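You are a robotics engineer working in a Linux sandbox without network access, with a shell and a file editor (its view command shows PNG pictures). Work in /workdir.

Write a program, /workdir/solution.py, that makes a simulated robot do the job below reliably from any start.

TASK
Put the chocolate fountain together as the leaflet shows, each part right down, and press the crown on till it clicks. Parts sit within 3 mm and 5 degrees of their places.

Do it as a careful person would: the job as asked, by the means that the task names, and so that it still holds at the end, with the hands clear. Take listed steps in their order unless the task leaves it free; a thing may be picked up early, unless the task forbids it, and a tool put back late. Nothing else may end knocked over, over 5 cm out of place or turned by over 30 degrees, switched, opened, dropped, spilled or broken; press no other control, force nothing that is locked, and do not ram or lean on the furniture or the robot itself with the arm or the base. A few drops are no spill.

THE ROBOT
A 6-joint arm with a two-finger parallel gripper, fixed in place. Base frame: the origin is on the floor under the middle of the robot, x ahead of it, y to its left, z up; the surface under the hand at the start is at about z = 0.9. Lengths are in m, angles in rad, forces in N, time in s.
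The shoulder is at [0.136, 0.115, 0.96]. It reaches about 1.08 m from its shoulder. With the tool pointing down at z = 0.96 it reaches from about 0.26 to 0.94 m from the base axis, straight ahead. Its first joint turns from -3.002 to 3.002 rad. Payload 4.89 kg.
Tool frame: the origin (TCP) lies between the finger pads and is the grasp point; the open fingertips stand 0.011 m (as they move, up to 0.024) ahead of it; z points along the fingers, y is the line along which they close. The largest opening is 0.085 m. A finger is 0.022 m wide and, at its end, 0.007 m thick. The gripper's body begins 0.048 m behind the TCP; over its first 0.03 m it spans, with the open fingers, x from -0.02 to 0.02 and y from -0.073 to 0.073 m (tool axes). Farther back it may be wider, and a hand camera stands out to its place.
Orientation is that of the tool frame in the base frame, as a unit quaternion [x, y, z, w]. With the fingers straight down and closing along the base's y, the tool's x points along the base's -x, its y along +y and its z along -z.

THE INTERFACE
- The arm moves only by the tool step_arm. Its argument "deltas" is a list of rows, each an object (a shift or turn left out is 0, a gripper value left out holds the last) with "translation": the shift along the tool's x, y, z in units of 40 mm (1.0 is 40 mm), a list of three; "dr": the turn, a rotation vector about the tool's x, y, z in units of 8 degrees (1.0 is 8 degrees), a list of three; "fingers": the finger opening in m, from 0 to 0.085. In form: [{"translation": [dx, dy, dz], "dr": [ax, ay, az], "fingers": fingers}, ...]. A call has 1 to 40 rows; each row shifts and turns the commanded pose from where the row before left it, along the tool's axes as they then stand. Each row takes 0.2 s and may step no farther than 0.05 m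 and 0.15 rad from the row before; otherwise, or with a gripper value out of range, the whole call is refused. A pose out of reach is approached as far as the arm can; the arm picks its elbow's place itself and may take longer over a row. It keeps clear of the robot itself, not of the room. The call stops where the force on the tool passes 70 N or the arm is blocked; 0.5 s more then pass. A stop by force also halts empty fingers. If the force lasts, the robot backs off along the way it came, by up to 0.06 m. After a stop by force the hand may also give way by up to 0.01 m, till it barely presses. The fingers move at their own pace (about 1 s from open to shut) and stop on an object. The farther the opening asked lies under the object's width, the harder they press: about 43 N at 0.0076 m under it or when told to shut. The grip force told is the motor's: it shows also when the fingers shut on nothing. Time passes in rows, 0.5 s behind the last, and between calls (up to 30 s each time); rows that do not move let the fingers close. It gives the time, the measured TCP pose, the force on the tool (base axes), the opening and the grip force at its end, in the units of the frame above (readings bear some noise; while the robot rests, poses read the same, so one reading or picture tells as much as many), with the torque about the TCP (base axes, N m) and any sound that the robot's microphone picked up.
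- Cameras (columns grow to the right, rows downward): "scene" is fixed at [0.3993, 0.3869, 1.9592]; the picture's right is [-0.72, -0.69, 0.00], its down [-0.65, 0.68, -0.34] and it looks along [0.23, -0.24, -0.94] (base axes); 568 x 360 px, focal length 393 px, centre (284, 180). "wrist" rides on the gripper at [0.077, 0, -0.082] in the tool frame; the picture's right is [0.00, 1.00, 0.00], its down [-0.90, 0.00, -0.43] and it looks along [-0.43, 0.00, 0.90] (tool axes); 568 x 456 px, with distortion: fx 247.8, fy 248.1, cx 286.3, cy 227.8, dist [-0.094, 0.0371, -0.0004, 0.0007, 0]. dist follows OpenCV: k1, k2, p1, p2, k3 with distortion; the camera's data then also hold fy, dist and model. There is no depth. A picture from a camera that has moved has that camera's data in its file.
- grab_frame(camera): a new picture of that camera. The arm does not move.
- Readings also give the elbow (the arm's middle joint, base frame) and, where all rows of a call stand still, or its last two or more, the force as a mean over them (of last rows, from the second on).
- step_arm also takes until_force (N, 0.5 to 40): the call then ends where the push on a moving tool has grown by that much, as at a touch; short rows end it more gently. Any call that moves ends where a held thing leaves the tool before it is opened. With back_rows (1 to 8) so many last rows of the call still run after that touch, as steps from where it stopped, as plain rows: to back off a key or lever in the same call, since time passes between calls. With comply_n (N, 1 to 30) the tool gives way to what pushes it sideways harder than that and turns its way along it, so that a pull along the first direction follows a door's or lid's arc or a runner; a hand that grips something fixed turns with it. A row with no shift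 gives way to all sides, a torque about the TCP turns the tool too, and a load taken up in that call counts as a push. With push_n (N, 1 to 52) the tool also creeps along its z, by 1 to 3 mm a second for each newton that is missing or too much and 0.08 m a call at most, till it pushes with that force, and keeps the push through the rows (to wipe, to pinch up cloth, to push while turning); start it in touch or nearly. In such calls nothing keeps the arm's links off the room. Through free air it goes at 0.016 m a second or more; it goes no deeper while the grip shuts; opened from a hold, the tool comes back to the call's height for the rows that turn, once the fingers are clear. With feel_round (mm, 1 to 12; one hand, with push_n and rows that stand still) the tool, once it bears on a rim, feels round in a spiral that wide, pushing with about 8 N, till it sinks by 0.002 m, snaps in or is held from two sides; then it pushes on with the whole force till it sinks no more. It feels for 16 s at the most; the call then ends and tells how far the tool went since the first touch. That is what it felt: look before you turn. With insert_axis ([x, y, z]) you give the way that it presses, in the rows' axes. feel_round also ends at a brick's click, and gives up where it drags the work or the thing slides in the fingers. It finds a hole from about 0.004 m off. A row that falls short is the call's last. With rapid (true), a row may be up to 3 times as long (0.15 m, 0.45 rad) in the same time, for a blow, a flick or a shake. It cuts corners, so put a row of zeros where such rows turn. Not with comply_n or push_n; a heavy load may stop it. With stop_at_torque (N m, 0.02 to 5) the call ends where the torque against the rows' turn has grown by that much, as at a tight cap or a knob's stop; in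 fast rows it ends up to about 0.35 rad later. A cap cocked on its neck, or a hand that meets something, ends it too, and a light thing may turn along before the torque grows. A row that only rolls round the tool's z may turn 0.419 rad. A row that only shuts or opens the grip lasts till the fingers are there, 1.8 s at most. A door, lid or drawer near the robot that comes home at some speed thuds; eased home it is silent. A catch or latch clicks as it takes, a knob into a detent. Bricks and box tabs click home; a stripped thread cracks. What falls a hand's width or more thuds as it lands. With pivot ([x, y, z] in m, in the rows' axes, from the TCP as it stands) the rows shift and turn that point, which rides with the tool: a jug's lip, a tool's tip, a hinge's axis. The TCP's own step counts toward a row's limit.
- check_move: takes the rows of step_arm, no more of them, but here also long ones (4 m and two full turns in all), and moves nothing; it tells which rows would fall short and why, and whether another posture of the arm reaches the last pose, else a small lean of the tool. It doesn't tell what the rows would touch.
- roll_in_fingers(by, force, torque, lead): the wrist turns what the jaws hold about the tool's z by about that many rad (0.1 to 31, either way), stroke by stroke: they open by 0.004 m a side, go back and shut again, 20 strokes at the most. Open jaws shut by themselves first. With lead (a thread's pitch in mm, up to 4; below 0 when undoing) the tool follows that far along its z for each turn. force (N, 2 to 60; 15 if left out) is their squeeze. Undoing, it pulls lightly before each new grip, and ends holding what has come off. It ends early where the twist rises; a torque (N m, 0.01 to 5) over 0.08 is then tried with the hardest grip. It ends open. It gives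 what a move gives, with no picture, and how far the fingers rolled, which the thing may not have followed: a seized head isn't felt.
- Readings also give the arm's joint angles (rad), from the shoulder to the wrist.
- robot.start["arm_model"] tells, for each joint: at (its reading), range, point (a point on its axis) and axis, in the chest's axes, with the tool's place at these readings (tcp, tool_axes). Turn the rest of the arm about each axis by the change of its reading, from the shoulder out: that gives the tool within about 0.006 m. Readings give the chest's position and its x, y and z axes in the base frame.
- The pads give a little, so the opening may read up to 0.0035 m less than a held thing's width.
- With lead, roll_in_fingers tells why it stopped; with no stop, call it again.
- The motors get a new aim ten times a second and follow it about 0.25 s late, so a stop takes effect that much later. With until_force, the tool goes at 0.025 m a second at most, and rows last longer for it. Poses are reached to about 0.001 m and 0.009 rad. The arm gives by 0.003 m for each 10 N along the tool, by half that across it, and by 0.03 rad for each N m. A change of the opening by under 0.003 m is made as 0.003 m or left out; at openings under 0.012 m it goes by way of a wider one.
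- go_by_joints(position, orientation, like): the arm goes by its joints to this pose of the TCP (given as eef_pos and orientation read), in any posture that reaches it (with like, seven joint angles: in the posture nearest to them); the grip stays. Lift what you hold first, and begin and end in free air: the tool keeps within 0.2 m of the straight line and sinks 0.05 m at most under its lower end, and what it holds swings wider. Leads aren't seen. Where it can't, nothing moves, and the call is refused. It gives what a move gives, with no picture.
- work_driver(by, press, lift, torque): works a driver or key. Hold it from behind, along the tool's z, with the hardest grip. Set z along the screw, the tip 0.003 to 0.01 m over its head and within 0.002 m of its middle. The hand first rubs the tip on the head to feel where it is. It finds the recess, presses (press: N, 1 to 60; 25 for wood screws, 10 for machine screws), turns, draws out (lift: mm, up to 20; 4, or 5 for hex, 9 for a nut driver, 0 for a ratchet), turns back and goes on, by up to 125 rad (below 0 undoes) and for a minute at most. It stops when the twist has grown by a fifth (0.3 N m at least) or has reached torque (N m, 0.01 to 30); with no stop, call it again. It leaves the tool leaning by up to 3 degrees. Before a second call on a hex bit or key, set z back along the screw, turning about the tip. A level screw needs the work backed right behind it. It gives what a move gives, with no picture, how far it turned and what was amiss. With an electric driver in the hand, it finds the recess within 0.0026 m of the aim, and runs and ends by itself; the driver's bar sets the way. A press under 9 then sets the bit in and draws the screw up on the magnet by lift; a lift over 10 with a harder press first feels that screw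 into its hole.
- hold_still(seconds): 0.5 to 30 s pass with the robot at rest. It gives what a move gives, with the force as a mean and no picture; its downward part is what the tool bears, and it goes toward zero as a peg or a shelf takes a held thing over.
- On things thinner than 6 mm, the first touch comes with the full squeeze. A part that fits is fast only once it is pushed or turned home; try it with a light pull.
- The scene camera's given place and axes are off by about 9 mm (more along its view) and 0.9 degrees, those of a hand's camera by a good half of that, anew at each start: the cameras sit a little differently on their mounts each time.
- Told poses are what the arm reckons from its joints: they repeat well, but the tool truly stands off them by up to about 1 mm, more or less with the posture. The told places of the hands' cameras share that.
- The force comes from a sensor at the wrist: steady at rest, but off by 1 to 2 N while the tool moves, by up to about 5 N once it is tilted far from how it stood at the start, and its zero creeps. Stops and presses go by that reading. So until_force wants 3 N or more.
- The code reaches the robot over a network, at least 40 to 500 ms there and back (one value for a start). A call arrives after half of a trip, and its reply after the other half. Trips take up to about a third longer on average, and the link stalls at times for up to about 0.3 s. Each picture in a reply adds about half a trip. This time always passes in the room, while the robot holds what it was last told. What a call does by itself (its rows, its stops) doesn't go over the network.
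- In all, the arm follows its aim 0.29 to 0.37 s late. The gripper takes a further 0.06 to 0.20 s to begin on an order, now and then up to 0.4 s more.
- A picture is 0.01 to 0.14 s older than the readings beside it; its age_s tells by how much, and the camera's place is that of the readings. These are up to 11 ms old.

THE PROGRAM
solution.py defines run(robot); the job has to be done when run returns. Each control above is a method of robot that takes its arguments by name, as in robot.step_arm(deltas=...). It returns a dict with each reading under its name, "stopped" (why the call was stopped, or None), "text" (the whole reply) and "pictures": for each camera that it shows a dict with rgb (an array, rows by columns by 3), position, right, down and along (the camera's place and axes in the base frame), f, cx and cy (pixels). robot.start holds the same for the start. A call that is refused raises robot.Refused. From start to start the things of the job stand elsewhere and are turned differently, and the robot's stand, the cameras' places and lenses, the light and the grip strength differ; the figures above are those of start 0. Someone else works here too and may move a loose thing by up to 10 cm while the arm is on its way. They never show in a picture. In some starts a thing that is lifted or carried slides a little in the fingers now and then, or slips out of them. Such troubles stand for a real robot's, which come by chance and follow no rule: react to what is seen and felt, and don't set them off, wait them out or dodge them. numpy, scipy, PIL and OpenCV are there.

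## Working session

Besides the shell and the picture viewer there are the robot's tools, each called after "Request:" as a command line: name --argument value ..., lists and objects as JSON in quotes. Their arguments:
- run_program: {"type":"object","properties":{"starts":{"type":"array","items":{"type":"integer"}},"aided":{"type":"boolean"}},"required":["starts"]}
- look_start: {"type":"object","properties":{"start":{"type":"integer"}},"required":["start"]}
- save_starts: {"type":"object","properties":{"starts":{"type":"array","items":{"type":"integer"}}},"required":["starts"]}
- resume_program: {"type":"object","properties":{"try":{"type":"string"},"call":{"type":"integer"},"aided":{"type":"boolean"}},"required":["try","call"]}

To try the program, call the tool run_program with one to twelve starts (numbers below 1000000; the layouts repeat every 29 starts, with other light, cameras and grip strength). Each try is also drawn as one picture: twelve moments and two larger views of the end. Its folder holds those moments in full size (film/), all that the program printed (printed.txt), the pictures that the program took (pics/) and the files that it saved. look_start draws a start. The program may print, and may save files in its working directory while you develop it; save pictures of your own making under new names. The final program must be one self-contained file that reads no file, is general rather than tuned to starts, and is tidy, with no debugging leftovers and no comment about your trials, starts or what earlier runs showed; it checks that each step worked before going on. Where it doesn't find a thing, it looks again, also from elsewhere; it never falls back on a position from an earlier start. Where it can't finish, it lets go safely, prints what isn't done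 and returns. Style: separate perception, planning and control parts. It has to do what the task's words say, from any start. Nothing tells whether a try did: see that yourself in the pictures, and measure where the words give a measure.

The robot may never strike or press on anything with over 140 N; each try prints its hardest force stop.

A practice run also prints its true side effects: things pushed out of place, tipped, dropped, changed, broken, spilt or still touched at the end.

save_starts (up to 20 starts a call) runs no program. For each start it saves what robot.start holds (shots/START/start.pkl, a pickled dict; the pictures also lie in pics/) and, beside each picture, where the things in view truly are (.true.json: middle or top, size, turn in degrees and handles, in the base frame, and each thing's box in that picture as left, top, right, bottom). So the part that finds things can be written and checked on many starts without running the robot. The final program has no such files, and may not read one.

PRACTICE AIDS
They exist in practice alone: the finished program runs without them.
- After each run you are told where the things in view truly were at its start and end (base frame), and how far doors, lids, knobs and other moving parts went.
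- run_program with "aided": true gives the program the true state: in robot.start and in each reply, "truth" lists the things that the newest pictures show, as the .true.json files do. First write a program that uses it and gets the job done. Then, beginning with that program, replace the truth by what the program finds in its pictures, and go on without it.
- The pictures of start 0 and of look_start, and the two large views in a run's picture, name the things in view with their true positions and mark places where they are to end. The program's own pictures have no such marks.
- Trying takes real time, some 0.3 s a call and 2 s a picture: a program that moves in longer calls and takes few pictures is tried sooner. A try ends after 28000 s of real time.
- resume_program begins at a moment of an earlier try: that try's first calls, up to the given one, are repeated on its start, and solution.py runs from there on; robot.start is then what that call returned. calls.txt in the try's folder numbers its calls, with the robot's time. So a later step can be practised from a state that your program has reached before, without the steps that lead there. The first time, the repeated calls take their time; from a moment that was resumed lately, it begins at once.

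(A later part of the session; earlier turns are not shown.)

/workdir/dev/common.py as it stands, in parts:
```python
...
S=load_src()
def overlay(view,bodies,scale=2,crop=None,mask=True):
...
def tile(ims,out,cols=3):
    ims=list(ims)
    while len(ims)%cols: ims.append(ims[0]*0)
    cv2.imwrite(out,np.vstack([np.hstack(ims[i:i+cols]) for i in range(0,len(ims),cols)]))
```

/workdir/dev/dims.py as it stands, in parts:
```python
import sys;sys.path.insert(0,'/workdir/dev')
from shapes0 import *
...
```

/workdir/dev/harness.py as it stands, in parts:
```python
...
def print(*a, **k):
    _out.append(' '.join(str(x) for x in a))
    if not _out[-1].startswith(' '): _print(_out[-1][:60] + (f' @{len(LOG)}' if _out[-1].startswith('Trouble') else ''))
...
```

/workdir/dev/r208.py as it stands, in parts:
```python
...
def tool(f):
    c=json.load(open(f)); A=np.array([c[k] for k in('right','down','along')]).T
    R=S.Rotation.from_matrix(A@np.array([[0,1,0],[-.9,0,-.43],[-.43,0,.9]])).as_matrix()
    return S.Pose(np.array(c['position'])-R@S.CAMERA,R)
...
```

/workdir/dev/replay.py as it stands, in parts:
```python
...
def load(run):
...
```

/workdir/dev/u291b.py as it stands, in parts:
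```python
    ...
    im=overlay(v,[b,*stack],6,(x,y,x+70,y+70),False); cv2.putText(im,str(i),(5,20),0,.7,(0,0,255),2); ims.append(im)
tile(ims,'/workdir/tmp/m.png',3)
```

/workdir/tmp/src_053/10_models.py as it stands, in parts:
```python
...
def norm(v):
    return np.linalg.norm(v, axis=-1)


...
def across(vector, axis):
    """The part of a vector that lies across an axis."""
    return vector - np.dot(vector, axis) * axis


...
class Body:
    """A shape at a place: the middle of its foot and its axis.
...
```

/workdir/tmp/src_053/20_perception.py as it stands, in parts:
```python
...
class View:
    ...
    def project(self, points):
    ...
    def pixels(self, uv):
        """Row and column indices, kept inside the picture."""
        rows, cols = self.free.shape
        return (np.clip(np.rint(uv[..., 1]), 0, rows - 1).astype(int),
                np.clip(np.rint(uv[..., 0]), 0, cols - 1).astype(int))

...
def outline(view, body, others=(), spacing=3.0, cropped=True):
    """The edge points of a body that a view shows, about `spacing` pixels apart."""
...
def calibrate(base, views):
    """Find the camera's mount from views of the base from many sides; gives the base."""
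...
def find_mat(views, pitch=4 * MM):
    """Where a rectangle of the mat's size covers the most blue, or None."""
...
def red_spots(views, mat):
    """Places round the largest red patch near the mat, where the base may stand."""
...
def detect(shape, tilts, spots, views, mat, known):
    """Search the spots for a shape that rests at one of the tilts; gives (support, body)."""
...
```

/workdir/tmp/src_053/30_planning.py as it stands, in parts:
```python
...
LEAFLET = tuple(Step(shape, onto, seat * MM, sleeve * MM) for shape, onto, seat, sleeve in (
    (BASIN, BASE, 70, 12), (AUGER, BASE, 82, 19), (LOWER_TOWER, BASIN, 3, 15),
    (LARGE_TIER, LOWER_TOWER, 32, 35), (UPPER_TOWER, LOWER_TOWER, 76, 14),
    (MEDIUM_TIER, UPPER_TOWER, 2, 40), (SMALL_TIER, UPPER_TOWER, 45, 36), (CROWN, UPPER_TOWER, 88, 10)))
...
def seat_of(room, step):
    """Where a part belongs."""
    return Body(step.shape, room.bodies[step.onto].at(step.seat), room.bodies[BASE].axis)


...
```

Request:
run_program --starts '[302,303,304,305,306,307,308,309,310,311,312,313]'

```text
start 302: the program ran to its end; ended at 628 s after 289 calls; force stops 0; side effects: none; picture: runs/053_start302/film.png
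truly, at the start (base frame, m): fountain base middle [0.604, 0.156, 0.955], turned -80.0 degrees; fountain basin middle [0.81, 0.44, 0.925], turned -90.0 degrees; auger middle [0.835, 0.02, 0.984], turned -90.0 degrees; lower tower middle [0.623, -0.003, 0.953], turned -39.0 degrees; upper tower middle [0.611, 0.41, 0.957], turned 104.0 degrees; large tier middle [0.835, -0.115, 0.925], turned -90.0 degrees; medium tier middle [0.643, -0.164, 0.924], turned -90.0 degrees; small tier middle [0.871, 0.139, 0.922], turned -71.0 degrees; fountain crown middle [0.675, 0.497, 0.919], turned 114.0 degrees
truly, at the end (base frame, m): fountain base middle [0.669, 0.155, 0.958], turned -81.0 degrees; fountain basin middle [0.669, 0.155, 0.995], turned -105.0 degrees; upper tower middle [0.668, 0.155, 1.106], turned 90.0 degrees; large tier middle [0.668, 0.155, 1.031], turned -75.0 degrees; medium tier middle [0.668, 0.155, 1.076], turned -120.0 degrees; small tier middle [0.668, 0.155, 1.117], turned -70.0 degrees; fountain crown middle [0.668, 0.155, 1.156], turned 82.0 degrees
truly, parts that move: salad spinner lid turns from 0 (shut) to 100 (open) degrees: -0 at the start, -0 to -0 on the way, -0 at the end; spinner basket turns from 0 (shut) to 360 (open) degrees: 0 at the start, 0 to 0 on the way, 0 at the end; salad spinner crank turns from 0 (shut) to 360 (open) degrees: 0 at the start, 0 to 0 on the way, 0 at the end
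The fountain is put together and its crown has clicked.

start 303: the program ran to its end; ended at 512 s after 257 calls; force stops 0; side effects: none; picture: runs/053_start303/film.png
truly, at the start (base frame, m): fountain base middle [0.698, 0.114, 0.958], turned 168.0 degrees; fountain basin middle [0.865, 0.484, 0.925], turned -90.0 degrees; auger middle [0.86, 0.01, 0.984], turned -90.0 degrees; lower tower middle [0.869, 0.086, 0.953], turned 35.0 degrees; upper tower middle [0.73, 0.28, 0.957], turned 156.0 degrees; large tier middle [0.864, -0.135, 0.925], turned 11.0 degrees; medium tier middle [0.691, -0.209, 0.924], turned 158.0 degrees; small tier middle [0.904, 0.274, 0.922], turned 106.0 degrees; fountain crown middle [0.687, 0.562, 0.916], turned 133.0 degrees
truly, at the end (base frame, m): fountain base middle [0.698, 0.114, 0.958], turned 168.0 degrees; fountain basin middle [0.698, 0.114, 0.995], turned -120.0 degrees; upper tower middle [0.698, 0.114, 1.106], turned 140.0 degrees; large tier middle [0.698, 0.114, 1.031], turned 26.0 degrees; medium tier middle [0.698, 0.114, 1.076], turned -171.0 degrees; small tier middle [0.698, 0.115, 1.117], turned 106.0 degrees; fountain crown middle [0.698, 0.114, 1.156], turned 99.0 degrees
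truly, parts that move: salad spinner lid turns from 0 (shut) to 100 (open) degrees: -0 at the start, -0 to -0 on the way, -0 at the end; spinner basket turns from 0 (shut) to 360 (open) degrees: 0 at the start, 0 to 0 on the way, 0 at the end; salad spinner crank turns from 0 (shut) to 360 (open) degrees: 0 at the start, 0 to 0 on the way, 0 at the end
The fountain is put together and its crown has clicked.

start 304: the program ran to its end; ended at 483 s after 261 calls; force stops 0; side effects: none; picture: runs/053_start304/film.png
truly, at the start (base frame, m): fountain base middle [0.719, 0.058, 0.958], turned -108.0 degrees; fountain basin middle [0.86, 0.39, 0.925], turned -90.0 degrees; auger middle [0.885, -0.03, 0.984], turned -90.0 degrees; lower tower middle [0.893, 0.108, 0.953], turned -171.0 degrees; upper tower middle [0.663, 0.376, 0.957], turned -80.0 degrees; large tier middle [0.874, -0.195, 0.925], turned 78.0 degrees; medium tier middle [0.676, -0.146, 0.924], turned 157.0 degrees; small tier middle [0.675, 0.293, 0.922], turned -176.0 degrees; fountain crown middle [0.705, 0.45, 0.919], turned 90.0 degrees
truly, at the end (base frame, m): fountain base middle [0.719, 0.058, 0.958], turned -108.0 degrees; fountain basin middle [0.719, 0.058, 0.995], turned -105.0 degrees; upper tower middle [0.719, 0.058, 1.106], turned -96.0 degrees; large tier middle [0.718, 0.059, 1.031], turned 93.0 degrees; medium tier middle [0.719, 0.058, 1.076], turned 171.0 degrees; small tier middle [0.719, 0.058, 1.117], turned 168.0 degrees; fountain crown middle [0.719, 0.058, 1.156], turned 60.0 degrees
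truly, parts that move: salad spinner lid turns from 0 (shut) to 100 (open) degrees: -0 at the start, -0 to -0 on the way, -0 at the end; spinner basket turns from 0 (shut) to 360 (open) degrees: 0 at the start, 0 to 0 on the way, 0 at the end; salad spinner crank turns from 0 (shut) to 360 (open) degrees: 0 at the start, 0 to 0 on the way, 0 at the end
The fountain is put together and its crown has clicked.

start 305: the program ran to its end; ended at 514 s after 255 calls; force stops 0; side effects: none; picture: runs/053_start305/film.png
truly, at the start (base frame, m): fountain base middle [0.643, 0.155, 0.958], turned -169.0 degrees; fountain basin middle [0.773, 0.435, 0.925], turned -177.0 degrees; auger middle [0.785, 0.02, 0.984], turned -90.0 degrees; lower tower middle [0.673, 0.013, 0.953], turned -26.0 degrees; upper tower middle [0.715, 0.292, 0.957], turned -136.0 degrees; large tier middle [0.779, -0.149, 0.925], turned 113.0 degrees; medium tier middle [0.56, -0.18, 0.922], turned 27.0 degrees; small tier middle [0.615, 0.31, 0.922], turned -90.0 degrees; fountain crown middle [0.548, 0.499, 0.917], turned -62.0 degrees; pasta dough piece middle [0.67, -0.41, 0.908], turned 100.0 degrees; blue draining board middle [0.715, 0.17, 0.912], turned -90.0 degrees
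truly, at the end (base frame, m): fountain base middle [0.643, 0.155, 0.958], turned -169.0 degrees; fountain basin middle [0.643, 0.155, 0.995], turned 167.0 degrees; upper tower middle [0.644, 0.154, 1.106], turned -151.0 degrees; large tier middle [0.644, 0.155, 1.031], turned 143.0 degrees; medium tier middle [0.644, 0.154, 1.076], turned 0.0 degrees; small tier middle [0.644, 0.154, 1.117], turned -105.0 degrees; fountain crown middle [0.644, 0.154, 1.156], turned -99.0 degrees; pasta dough piece middle [0.67, -0.41, 0.908], turned 100.0 degrees; blue draining board middle [0.715, 0.17, 0.912], turned -90.0 degrees
truly, parts that move: salad spinner lid turns from 0 (shut) to 100 (open) degrees: -0 at the start, -0 to -0 on the way, -0 at the end; spinner basket turns from 0 (shut) to 360 (open) degrees: 0 at the start, 0 to 0 on the way, 0 at the end; salad spinner crank turns from 0 (shut) to 360 (open) degrees: 0 at the start, 0 to 0 on the way, 0 at the end
The fountain is put together and its crown has clicked.

start 306: the program ran to its end; ended at 510 s after 254 calls; force stops 0; side effects: none; picture: runs/053_start306/film.png
truly, at the start (base frame, m): fountain base middle [0.764, 0.118, 0.958], turned -91.0 degrees; fountain basin middle [0.85, 0.453, 0.925], turned 91.0 degrees; auger middle [0.878, -0.033, 0.984], turned -91.0 degrees; lower tower middle [0.755, 0.007, 0.953], turned -180.0 degrees; upper tower middle [0.681, 0.475, 0.957], turned 114.0 degrees; large tier middle [0.858, -0.21, 0.925], turned 180.0 degrees; medium tier middle [0.682, -0.126, 0.924], turned -176.0 degrees; small tier middle [0.791, 0.258, 0.922], turned -153.0 degrees; fountain crown middle [0.908, 0.25, 0.919], turned -135.0 degrees; blue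 draining board middle [0.809, 0.118, 0.912], turned -91.0 degrees
truly, at the end (base frame, m): fountain base middle [0.764, 0.118, 0.958], turned -91.0 degrees; fountain basin middle [0.765, 0.118, 0.995], turned 75.0 degrees; upper tower middle [0.765, 0.117, 1.106], turned 83.0 degrees; large tier middle [0.765, 0.117, 1.031], turned -150.0 degrees; medium tier middle [0.765, 0.118, 1.076], turned -176.0 degrees; small tier middle [0.765, 0.118, 1.117], turned -153.0 degrees; fountain crown middle [0.765, 0.117, 1.156], turned -120.0 degrees; blue draining board middle [0.809, 0.118, 0.912], turned -91.0 degrees
truly, parts that move: salad spinner lid turns from 0 (shut) to 100 (open) degrees: -0 at the start, -0 to -0 on the way, -0 at the end; spinner basket turns from 0 (shut) to 360 (open) degrees: 0 at the start, 0 to 0 on the way, 0 at the end; salad spinner crank turns from 0 (shut) to 360 (open) degrees: 0 at the start, 0 to 0 on the way, 0 at the end
The fountain is put together and its crown has clicked.

start 307: the program ran to its end; ended at 567 s after 271 calls; force stops 0; side effects: none; picture: runs/053_start307/film.png
truly, at the start (base frame, m): fountain base middle [0.761, 0.218, 0.958], turned 92.0 degrees; fountain basin middle [0.855, 0.422, 0.925], turned 9.0 degrees; auger middle [0.88, -0.024, 0.984], turned -90.0 degrees; lower tower middle [0.895, 0.059, 0.953], turned 29.0 degrees; upper tower middle [0.677, 0.364, 0.957], turned -15.0 degrees; large tier middle [0.868, -0.188, 0.925], turned 150.0 degrees; medium tier middle [0.71, -0.212, 0.924], turned 85.0 degrees; small tier middle [0.896, 0.231, 0.922], turned -95.0 degrees; fountain crown middle [0.693, 0.477, 0.919], turned -104.0 degrees; pasta dough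 piece middle [0.77, -0.41, 0.908], turned 100.0 degrees
truly, at the end (base frame, m): fountain base middle [0.761, 0.218, 0.958], turned 92.0 degrees; fountain basin middle [0.761, 0.218, 0.995], turned 10.0 degrees; lower tower middle [0.762, 0.218, 1.026], turned 44.0 degrees; upper tower middle [0.762, 0.218, 1.106], turned -15.0 degrees; large tier middle [0.762, 0.218, 1.031], turned 180.0 degrees; medium tier middle [0.762, 0.218, 1.076], turned 115.0 degrees; small tier middle [0.762, 0.218, 1.117], turned -107.0 degrees; fountain crown middle [0.762, 0.218, 1.156], turned -120.0 degrees; pasta dough piece middle [0.77, -0.41, 0.908], turned 100.0 degrees
truly, parts that move: salad spinner lid turns from 0 (shut) to 100 (open) degrees: -0 at the start, -0 to -0 on the way, -0 at the end; spinner basket turns from 0 (shut) to 360 (open) degrees: 0 at the start, 0 to 0 on the way, 0 at the end; salad spinner crank turns from 0 (shut) to 360 (open) degrees: 0 at the start, 0 to 0 on the way, 0 at the end
The fountain is put together and its crown has clicked.

start 308: the program ran to its end; ended at 644 s after 339 calls; force stops 0; side effects: none; picture: runs/053_start308/film.png
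truly, at the start (base frame, m): fountain base middle [0.596, 0.231, 0.955], turned 90.0 degrees; fountain basin middle [0.797, 0.603, 0.925], turned 91.0 degrees; auger middle [0.835, 0.07, 0.984], turned -90.0 degrees; lower tower middle [0.651, 0.061, 0.953], turned 85.0 degrees; upper tower middle [0.84, 0.252, 0.957], turned 4.0 degrees; large tier middle [0.835, -0.065, 0.925], turned -90.0 degrees; medium tier middle [0.626, -0.035, 0.924], turned 87.0 degrees; small tier middle [0.773, 0.443, 0.922], turned -27.0 degrees; fountain crown middle [0.634, 0.461, 0.919], turned 133.0 degrees
truly, at the end (base frame, m): fountain base middle [0.669, 0.23, 0.958], turned 90.0 degrees; fountain basin middle [0.669, 0.23, 0.995], turned 61.0 degrees; upper tower middle [0.67, 0.23, 1.106], turned 1.0 degrees; large tier middle [0.67, 0.229, 1.031], turned -69.0 degrees; medium tier middle [0.67, 0.23, 1.076], turned 98.0 degrees; small tier middle [0.67, 0.23, 1.117], turned -29.0 degrees; fountain crown middle [0.67, 0.23, 1.156], turned 118.0 degrees
truly, parts that move: salad spinner lid turns from 0 (shut) to 100 (open) degrees: -0 at the start, -0 to -0 on the way, -0 at the end; spinner basket turns from 0 (shut) to 360 (open) degrees: 0 at the start, 0 to 0 on the way, 0 at the end; salad spinner crank turns from 0 (shut) to 360 (open) degrees: 0 at the start, 0 to 0 on the way, 0 at the end
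Trouble: stopped in row 6: the held thing left the tool; the commanded pose is now the measured one.
Trouble: stopped in row 5: the held thing left the tool; the commanded pose is now the measured one.
The fountain is put together and its crown has clicked.

start 309: the program ran to its end; ended at 629 s after 326 calls; force stops 0; side effects: none; picture: runs/053_start309/film.png
truly, at the start (base frame, m): fountain base middle [0.805, 0.211, 0.958], turned -151.0 degrees; fountain basin middle [0.81, 0.44, 0.925], turned -90.0 degrees; auger middle [0.835, 0.02, 0.984], turned -90.0 degrees; lower tower middle [0.647, 0.007, 0.953], turned -25.0 degrees; upper tower middle [0.626, 0.467, 0.957], turned -90.0 degrees; large tier middle [0.835, -0.115, 0.925], turned -90.0 degrees; medium tier middle [0.641, -0.14, 0.924], turned 175.0 degrees; small tier middle [0.619, 0.312, 0.922], turned -138.0 degrees; fountain crown middle [0.657, 0.546, 0.919], turned 104.0 degrees
truly, at the end (base frame, m): fountain base middle [0.805, 0.211, 0.958], turned -151.0 degrees; fountain basin middle [0.805, 0.211, 0.995], turned -105.0 degrees; lower tower middle [0.805, 0.211, 1.026], turned -36.0 degrees; upper tower middle [0.805, 0.211, 1.106], turned -135.0 degrees; large tier middle [0.805, 0.211, 1.031], turned -75.0 degrees; medium tier middle [0.805, 0.212, 1.076], turned 135.0 degrees; small tier middle [0.805, 0.211, 1.117], turned -165.0 degrees; fountain crown middle [0.805, 0.211, 1.156], turned 59.0 degrees
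truly, parts that move: salad spinner lid turns from 0 (shut) to 100 (open) degrees: -0 at the start, -0 to -0 on the way, -0 at the end; spinner basket turns from 0 (shut) to 360 (open) degrees: 0 at the start, 0 to 0 on the way, 0 at the end; salad spinner crank turns from 0 (shut) to 360 (open) degrees: 0 at the start, 0 to 0 on the way, 0 at the end
Trouble: stopped in row 5: the held thing left the tool; the commanded pose is now the measured one.
Trouble: stopped in row 5: the held thing left the tool; the commanded pose is now the measured one.
The fountain is put together and its crown has clicked.

start 310: the program ran to its end; ended at 591 s after 277 calls; force stops 0; side effects: none; picture: runs/053_start310/film.png
truly, at the start (base frame, m): fountain base middle [0.765, 0.258, 0.958], turned -58.0 degrees; fountain basin middle [0.761, 0.587, 0.925], turned 16.0 degrees; auger middle [0.785, 0.07, 0.984], turned -90.0 degrees; lower tower middle [0.671, 0.015, 0.953], turned -65.0 degrees; upper tower middle [0.587, 0.239, 0.957], turned -4.0 degrees; large tier middle [0.785, -0.065, 0.925], turned -90.0 degrees; medium tier middle [0.603, -0.111, 0.924], turned -41.0 degrees; small tier middle [0.591, 0.34, 0.922], turned 19.0 degrees; fountain crown middle [0.571, 0.436, 0.919], turned -11.0 degrees
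truly, at the end (base frame, m): fountain base middle [0.765, 0.258, 0.958], turned -58.0 degrees; fountain basin middle [0.765, 0.257, 0.995], turned 1.0 degrees; upper tower middle [0.766, 0.256, 1.106], turned -35.0 degrees; large tier middle [0.765, 0.257, 1.031], turned -75.0 degrees; medium tier middle [0.766, 0.256, 1.076], turned -102.0 degrees; small tier middle [0.766, 0.256, 1.117], turned 34.0 degrees; fountain crown middle [0.766, 0.256, 1.156], turned 48.0 degrees
truly, parts that move: salad spinner lid turns from 0 (shut) to 100 (open) degrees: -0 at the start, -0 to -0 on the way, -0 at the end; spinner basket turns from 0 (shut) to 360 (open) degrees: 0 at the start, 0 to 0 on the way, 0 at the end; salad spinner crank turns from 0 (shut) to 360 (open) degrees: 0 at the start, 0 to 0 on the way, 0 at the end
Trouble: the small tier has been moved.
The fountain is put together and its crown has clicked.

start 311: the program ran to its end; ended at 585 s after 252 calls; force stops 0; side effects: none; picture: runs/053_start311/film.png
truly, at the start (base frame, m): fountain base middle [0.726, 0.23, 0.958], turned 130.0 degrees; fountain basin middle [0.703, 0.53, 0.925], turned 109.0 degrees; auger middle [0.735, 0.02, 0.984], turned -90.0 degrees; lower tower middle [0.53, 0.238, 0.953], turned -65.0 degrees; upper tower middle [0.414, 0.361, 0.92], turned -100.0 degrees; large tier middle [0.735, -0.115, 0.925], turned -90.0 degrees; medium tier middle [0.549, -0.128, 0.924], turned 140.0 degrees; small tier middle [0.536, 0.123, 0.922], turned -18.0 degrees; fountain crown middle [0.516, 0.557, 0.917], turned 72.0 degrees
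truly, at the end (base frame, m): fountain base middle [0.726, 0.23, 0.958], turned 130.0 degrees; fountain basin middle [0.726, 0.23, 0.995], turned 93.0 degrees; upper tower middle [0.726, 0.23, 1.106], turned 179.0 degrees; large tier middle [0.727, 0.229, 1.031], turned -60.0 degrees; medium tier middle [0.727, 0.23, 1.076], turned 110.0 degrees; small tier middle [0.726, 0.23, 1.117], turned -78.0 degrees; fountain crown middle [0.726, 0.23, 1.156], turned 21.0 degrees
truly, parts that move: salad spinner lid turns from 0 (shut) to 100 (open) degrees: -0 at the start, -0 to -0 on the way, -0 at the end; spinner basket turns from 0 (shut) to 360 (open) degrees: 0 at the start, 0 to 0 on the way, 0 at the end; salad spinner crank turns from 0 (shut) to 360 (open) degrees: 0 at the start, 0 to 0 on the way, 0 at the end
The fountain is put together and its crown has clicked.

start 312: the program ran to its end; ended at 651 s after 341 calls; force stops 0; side effects: none; picture: runs/053_start312/film.png
truly, at the start (base frame, m): fountain base middle [0.69, 0.316, 0.958], turned 91.0 degrees; fountain basin middle [0.81, 0.54, 0.925], turned -90.0 degrees; auger middle [0.835, 0.12, 0.984], turned -90.0 degrees; lower tower middle [0.763, 0.112, 0.953], turned -120.0 degrees; upper tower middle [0.858, 0.384, 0.957], turned 36.0 degrees; large tier middle [0.835, -0.015, 0.925], turned -90.0 degrees; medium tier middle [0.626, -0.013, 0.924], turned -67.0 degrees; small tier middle [0.885, 0.293, 0.922], turned 6.0 degrees; fountain crown middle [0.612, 0.542, 0.919], turned 156.0 degrees
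truly, at the end (base frame, m): fountain base middle [0.69, 0.316, 0.958], turned 91.0 degrees; fountain basin middle [0.69, 0.316, 0.995], turned -105.0 degrees; upper tower middle [0.692, 0.316, 1.106], turned 36.0 degrees; large tier middle [0.692, 0.316, 1.031], turned -58.0 degrees; medium tier middle [0.692, 0.316, 1.076], turned -114.0 degrees; small tier middle [0.692, 0.316, 1.117], turned 6.0 degrees; fountain crown middle [0.692, 0.316, 1.156], turned 144.0 degrees
truly, parts that move: salad spinner lid turns from 0 (shut) to 100 (open) degrees: -0 at the start, -0 to -0 on the way, -0 at the end; spinner basket turns from 0 (shut) to 360 (open) degrees: 0 at the start, 0 to 0 on the way, 0 at the end; salad spinner crank turns from 0 (shut) to 360 (open) degrees: 0 at the start, 0 to 0 on the way, 0 at the end
Trouble: the basin has been moved.
Trouble: stopped in row 5: the held thing left the tool; the commanded pose is now the measured one.
Trouble: stopped in row 9: the held thing left the tool; the commanded pose is now the measured one.
The fountain is put together and its crown has clicked.

start 313: the program ran to its end; ended at 560 s after 272 calls; force stops 0; side effects: none; picture: runs/053_start313/film.png
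truly, at the start (base frame, m): fountain base middle [0.77, 0.22, 0.958], turned -90.0 degrees; fountain basin middle [0.871, 0.522, 0.925], turned -76.0 degrees; auger middle [0.885, 0.07, 0.984], turned -90.0 degrees; lower tower middle [0.607, 0.186, 0.925], turned 92.0 degrees; upper tower middle [0.82, 0.334, 0.957], turned 113.0 degrees; large tier middle [0.885, -0.065, 0.925], turned -90.0 degrees; medium tier middle [0.678, 0.02, 0.924], turned 43.0 degrees; small tier middle [0.671, 0.429, 0.922], turned 66.0 degrees; fountain crown middle [0.672, 0.576, 0.919], turned 91.0 degrees
truly, at the end (base frame, m): fountain base middle [0.77, 0.22, 0.958], turned -90.0 degrees; fountain basin middle [0.77, 0.22, 0.995], turned -106.0 degrees; upper tower middle [0.772, 0.219, 1.106], turned 97.0 degrees; large tier middle [0.771, 0.219, 1.031], turned -75.0 degrees; medium tier middle [0.772, 0.219, 1.076], turned 43.0 degrees; small tier middle [0.771, 0.219, 1.117], turned 51.0 degrees; fountain crown middle [0.772, 0.219, 1.156], turned 61.0 degrees
truly, parts that move: salad spinner lid turns from 0 (shut) to 100 (open) degrees: -0 at the start, -0 to -0 on the way, -0 at the end; spinner basket turns from 0 (shut) to 360 (open) degrees: 0 at the start, 0 to 0 on the way, 0 at the end; salad spinner crank turns from 0 (shut) to 360 (open) degrees: 0 at the start, 0 to 0 on the way, 0 at the end
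The fountain is put together and its crown has clicked.
```

```bash
cd /workdir && cat dev/auger_check.py; ls runs/053_start302/film
```

```text
import sys,glob,json,cv2,numpy as np
sys.path.insert(0,'/workdir'); sys.dont_write_bytecode=True
import solution as S
np.set_printoptions(precision=1,suppress=True)
B={242:(.730,.160),243:(.834,.234),244:(.669,.155),245:(.698,.114),246:(.719,.058),247:(.643,.155),
   249:(.761,.218),252:(.765,.258),253:(.726,.230),255:(.770,.220),259:(.849,.216),266:(.665,.281)}
tiles=[]
for n,(x,y) in B.items():
    run=glob.glob(f'/workdir/runs/040_start{n}')[0]
    at=lambda z:np.array([x,y,z])
    picks=[]
    for f in sorted(glob.glob(run+'/pics/*_wrist.json')):
        c=json.load(open(f)); A=np.array([c[k] for k in('right','down','along')]).T
        toolR=A@np.array([[0,1,0],[-.9,0,-.43],[-.43,0,.9]])
        ray=S.unit(toolR@S.CLEAR_SIGHT); d=at(1.031)-c['position']
        if S.norm(S.across(d,ray))<.006: picks.append((f,c))
    picks=picks[-4:-2]
    mount=S.Mount(); views=[]
    for f,c in picks:
        c['rgb']=cv2.imread(f[:-4]+'png')[:,:,::-1]; views.append(S.View(c,mount))
    mk=lambda s,z:S.Body(s,at(z-s.height/2),S.UP)
    known=[mk(S.BASE,.9585),mk(S.BASIN,.9955),mk(S.LOWER_TOWER,1.026),mk(S.LARGE_TIER,1.0305)]
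    aug=mk(S.AUGER,1.066)
    best=(-1,)
    for o in S.product((0,-.006,.006),repeat=3):
        mount.error=np.r_[o,0,0,0]
        for v in views: v.update()
        k=S.fit([S.Guess(b,np.array([.5,.5,.2])*1e-3,.002) for b in known],views,[aug],(8,6,4,3,2,1.5),calibrate=True)
        s=S.joint_support(k,views,[aug])
        if s>best[0]: best=(s,k,mount.error.copy())
        if s>.68: break
    s,k,mount.error=best
    for v in views: v.update()
    hits=[S.fit([S.Guess(aug.shifted(dz*S.UP),np.array([.002,.002,.01]),.03)],views,k,(4,3,2,1.5))[0] for dz in(0,.005,.01,.015,.02)]
    a=max(hits,key=lambda h:S.support(h,views,k))
    print(n,len(views),'stack',round(s,2),'auger',round(S.support(a,views,k),2),'middle off mm',(a.middle-aug.middle)*1e3,'tilt',round(a.tilt/S.DEG,1))
    v=views[-1]; u=v.project(at(1.09)); im=np.uint8(v.image)[:,:,::-1]
    M=np.array([[-1.6,0,106+1.6*u[0]],[0,-1.6,175+1.6*u[1]]]); t=cv2.warpAffine(im,M,(212,300),flags=cv2.INTER_CUBIC)
    p=M@np.r_[v.project(aug.top),1]; cv2.drawMarker(t,tuple(np.int32(p).tolist()),(0,0,255),cv2.MARKER_CROSS,7,1)
    cv2.putText(t,str(n),(4,18),0,.6,(0,0,255),2); tiles.append(t)
tiles+=[0*tiles[0]]*(12-len(tiles))
cv2.imwrite('/workdir/tmp/auger_check.png',np.vstack([np.hstack(tiles[:6]),np.hstack(tiles[6:])]))
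00_0s.png
01_27s.png
02_70s.png
03_98s.png
04_124s.png
05_161s.png
06_218s.png
07_275s.png
08_346s.png
09_429s.png
10_534s.png
11_628s.png
```

```bash
cd /workdir && python3 - <<'E'
s=open('dev/auger_check.py').read()
a=s.index("B={"); b=s.index("tiles=[]")
s=s[:a]+"RUN=sys.argv[1]; B=eval(sys.argv[2])\n"+s[b:]
s=s.replace("runs/040_start{n}","runs/{RUN}_start{n}")
open('dev/auger_check.py','w').write(s)
E
python3 dev/auger_check.py 053 "{302:(.669,.155),303:(.698,.114),304:(.719,.058),305:(.643,.155),306:(.764,.118),307:(.761,.218),308:(.669,.230),309:(.805,.211),310:(.765,.258),311:(.726,.230),312:(.690,.316),313:(.770,.220)}"
python3 - <<'E'
import glob,cv2,numpy as np
ims=[]
for n in range(302,314):
    f=sorted(glob.glob(f'/workdir/runs/053_start{n}/film/11_*'))[0]; im=cv2.resize(cv2.imread(f),(426,270),interpolation=cv2.INTER_AREA); cv2.putText(im,str(n),(4,20),0,.7,(0,0,255),2); ims.append(im)
cv2.imwrite('/workdir/tmp/ends.png',np.vstack([np.hstack(ims[i:i+3]) for i in range(0,12,3)]))
E
```

```text
302 2 stack 0.84 auger 0.44 middle off mm [-0.2 -0.  -0.7] tilt 0.4
303 2 stack 0.83 auger 0.53 middle off mm [-0.2  0.2 -0.9] tilt 0.2
304 2 stack 0.86 auger 0.4 middle off mm [ 0.4 -0.3 -0.8] tilt 0.0
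305 2 stack 0.84 auger 0.5 middle off mm [ 0.1 -0.3 -0.7] tilt 0.2
306 2 stack 0.85 auger 0.48 middle off mm [-0.3  1.   0.3] tilt 0.6
307 2 stack 0.77 auger 0.27 middle off mm [ 0.8 -1.5 -2.1] tilt 0.9
308 2 stack 0.79 auger 0.07 middle off mm [ 0.5 -0.3 20.4] tilt 0.3
309 2 stack 0.84 auger 0.51 middle off mm [ 0.2 -0.2 -1. ] tilt 0.3
310 2 stack 0.84 auger 0.52 middle off mm [ 0.3 -0.7 -0.5] tilt 0.5
311 2 stack 0.84 auger 0.43 middle off mm [-0.2 -0.5 -0.4] tilt 0.2
312 2 stack 0.85 auger 0.46 middle off mm [-0.1 -0.  -0.3] tilt 0.1
313 2 stack 0.84 auger 0.54 middle off mm [-0.6  1.  -0.2] tilt 0.5
```

View /workdir/tmp/auger_check.png

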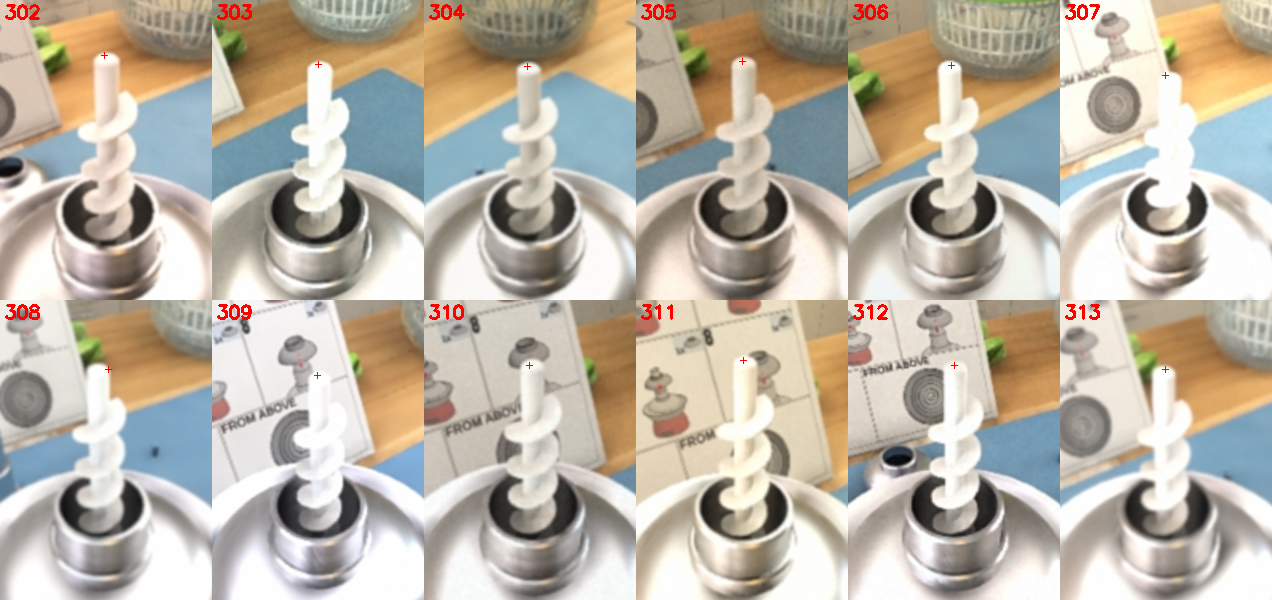

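View /workdir/tmp/ends.png

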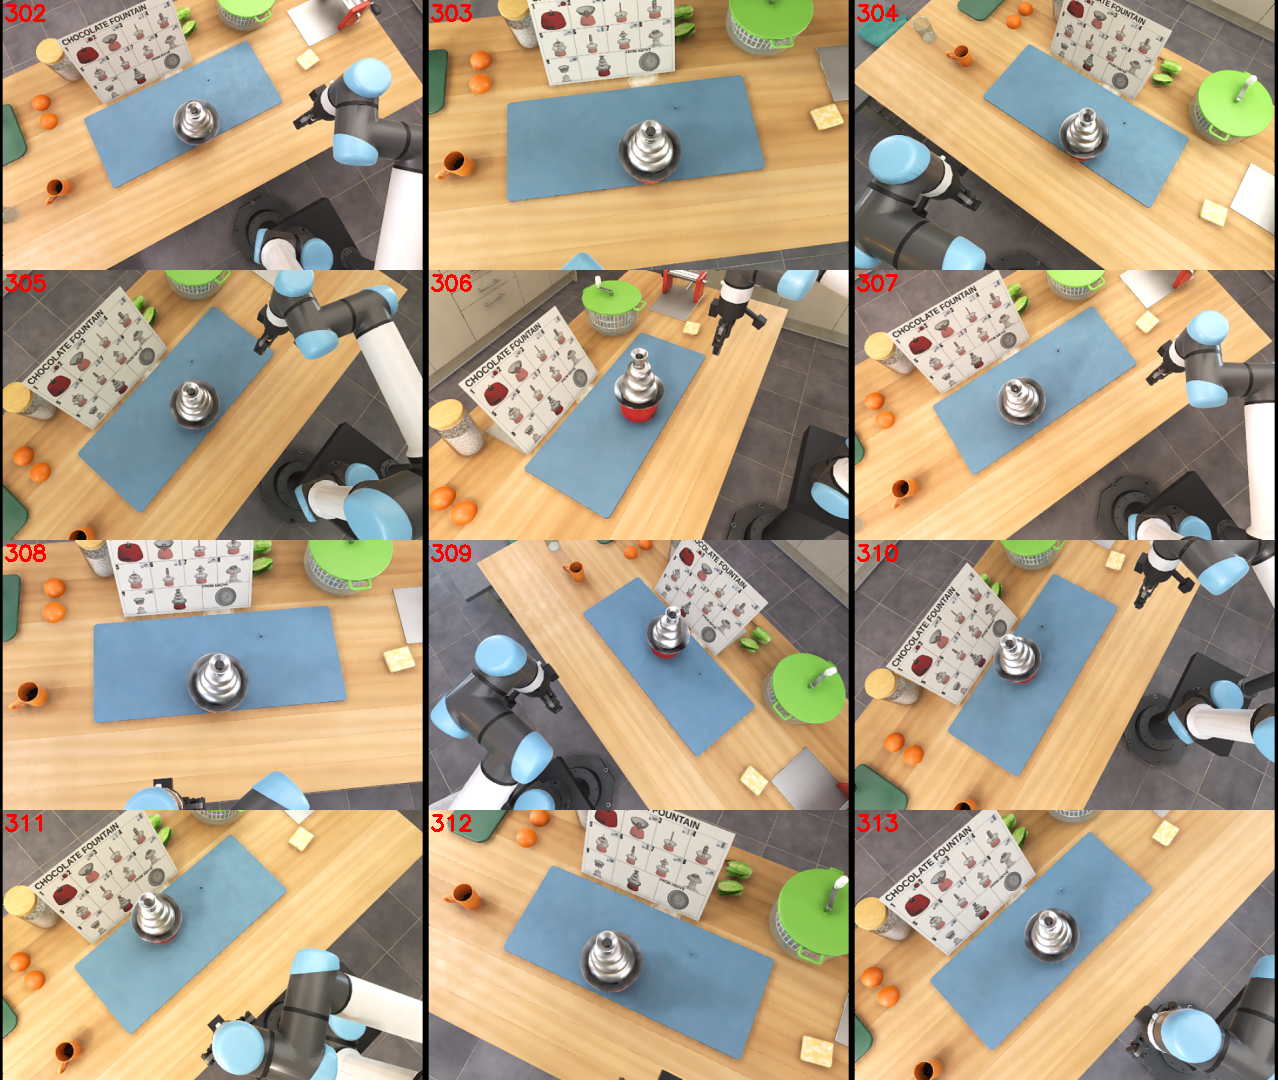

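```bash
cd /workdir && sed 's/^    hits=\[S.fit.*/    hits=[S.fit([S.Guess(S.Body(S.AUGER,aug.foot+dz*S.UP,S.unit(S.UP+[a,b,0])),np.array([.001,.001,.005]),.02)],views,k,(3,2,1.5))[0] for dz in(0,.005,.01,.02) for a in(-.03,0,.03) for b in(-.03,0,.03)]/' dev/auger_check.py > dev/auger_check2.py && python3 dev/auger_check2.py 053 "{308:(.669,.230),307:(.761,.218)}"; cat > /tmp/top.py <<'E'
import sys,glob,json,cv2,numpy as np
sys.path.insert(0,'/workdir/dev')
from replay import *
ids,view,mount=load('053_start308')
ims=[]
for i in ids[-12:]:
    v=view(i); u=v.project(np.array([.670,.230,1.15]))
    if S.norm(v.eye-[.67,.23,1.15])<.26 and 40<u[0]<528 and 40<u[1]<416:
        x,y=int(u[0]-40),int(u[1]-40); im=overlay(v,[],4,(x,y,x+80,y+80),False); cv2.putText(im,str(i),(5,20),0,.7,(0,0,255),2); ims.append(im)
tile(ims[:8],'/workdir/tmp/m.png',4)
E
python3 /tmp/top.py
```

```text
308 2 stack 0.79 auger 0.39 middle off mm [-1.   2.7  2.6] tilt 2.2
307 2 stack 0.77 auger 0.24 middle off mm [ 0.5 -1.9  0.4] tilt 1.5
```

View /workdir/tmp/m.png

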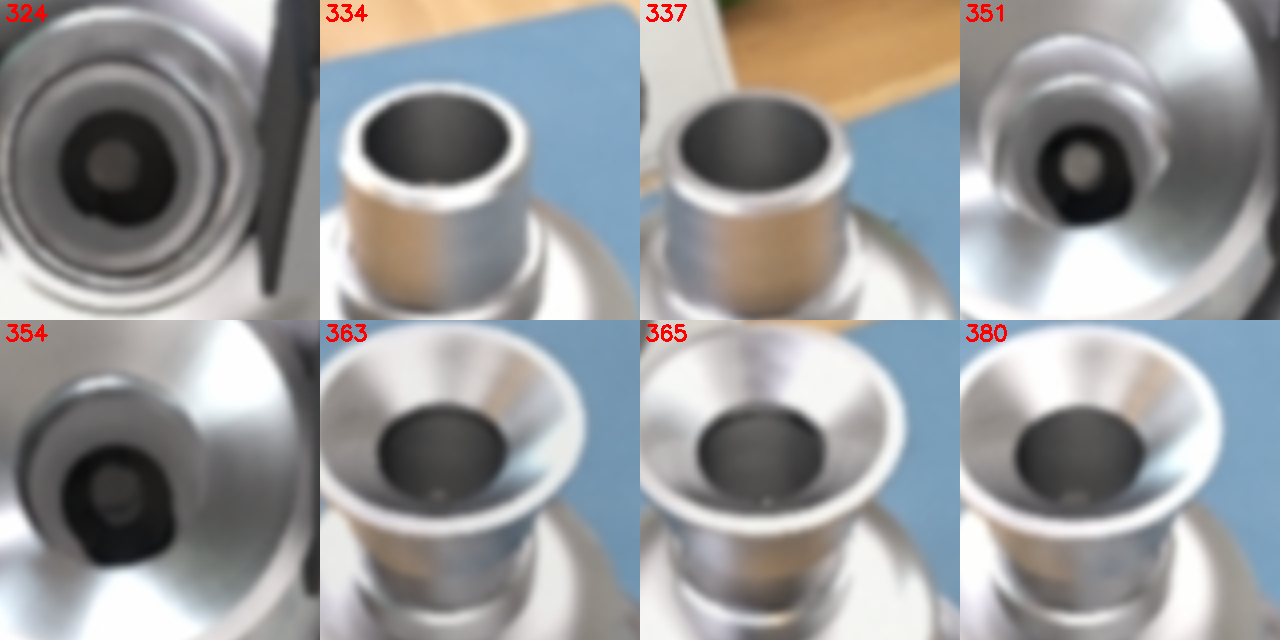

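```bash
cd /workdir && cat > dev/auger_series.py <<'E'
from replay import *
run=sys.argv[1]; xy=np.array(eval(sys.argv[2])); xy0=np.array(eval(sys.argv[3])) if len(sys.argv)>3 else xy
ids,view,mount=load(run)
views=[view(i) for i in ids[1:9]]
mat=S.find_mat(views[:3]); _,base=S.detect(S.BASE,[0],S.red_spots(views[:3],mat),views[:3],mat,[])
base=S.calibrate(base,views); print(mount.error*1e3,base.middle*1e3)
room=types.SimpleNamespace(bodies={S.BASE:S.Body(S.BASE,np.append(xy,S.MAT_Z),S.UP)})
for st in S.LEAFLET: room.bodies[st.shape]=S.seat_of(room,st)
B=room.bodies; aug=B[S.AUGER]
ims=[]
for n,shape in enumerate((S.AUGER,S.LOWER_TOWER,S.LARGE_TIER)):
    picks=[]
    for i in ids:
        v=view(i); ray=v.tool.R@S.CLEAR_SIGHT
        if S.norm(S.across(B[S.LEAFLET[n+1].shape].middle-v.told.p,ray))<.003 and S.norm(v.told.p-aug.middle)<.35: picks.append(i)
    print(shape.name,picks)
ids2=[i for i in ids if int(sys.argv[4])<=i<=int(sys.argv[5])]
for i in ids2:
    v=view(i); u=v.project(aug.top)
    if S.norm(v.eye-aug.top)<.3 and 40<u[0]<528 and 40<u[1]<416 and v.free[v.pixels(u)]:
        M=np.array([[-3,0,106+3*u[0]],[0,-3,60+3*u[1]]]); t=cv2.warpAffine(np.uint8(v.image)[:,:,::-1],M,(212,300),flags=cv2.INTER_CUBIC)
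        for q in S.outline(v,aug,[],2,False).uv: cv2.circle(t,tuple(np.int32(M@np.r_[q,1]).tolist()),1,(0,0,255),-1)
        cv2.putText(t,str(i),(4,18),0,.6,(255,0,0),2); ims.append(t)
tile(ims[:18],'/workdir/tmp/m.png',6)
E
cd dev && python3 auger_series.py 053_start308 "(.669,.230)" "(0,0)" 95 250; grep -n hold_still ../runs/053_start308/calls.txt
```

```text
[ -3.3   -0.62  -3.29 -10.22 -15.98   3.9 ] [596.72 231.8  954.77]
auger [181, 183]
lower tower [213, 215, 250]
large tier [213, 248, 250]
80:80 158.9 s hold_still
224:224 427.6 s hold_still
325:325 619.7 s hold_still
```

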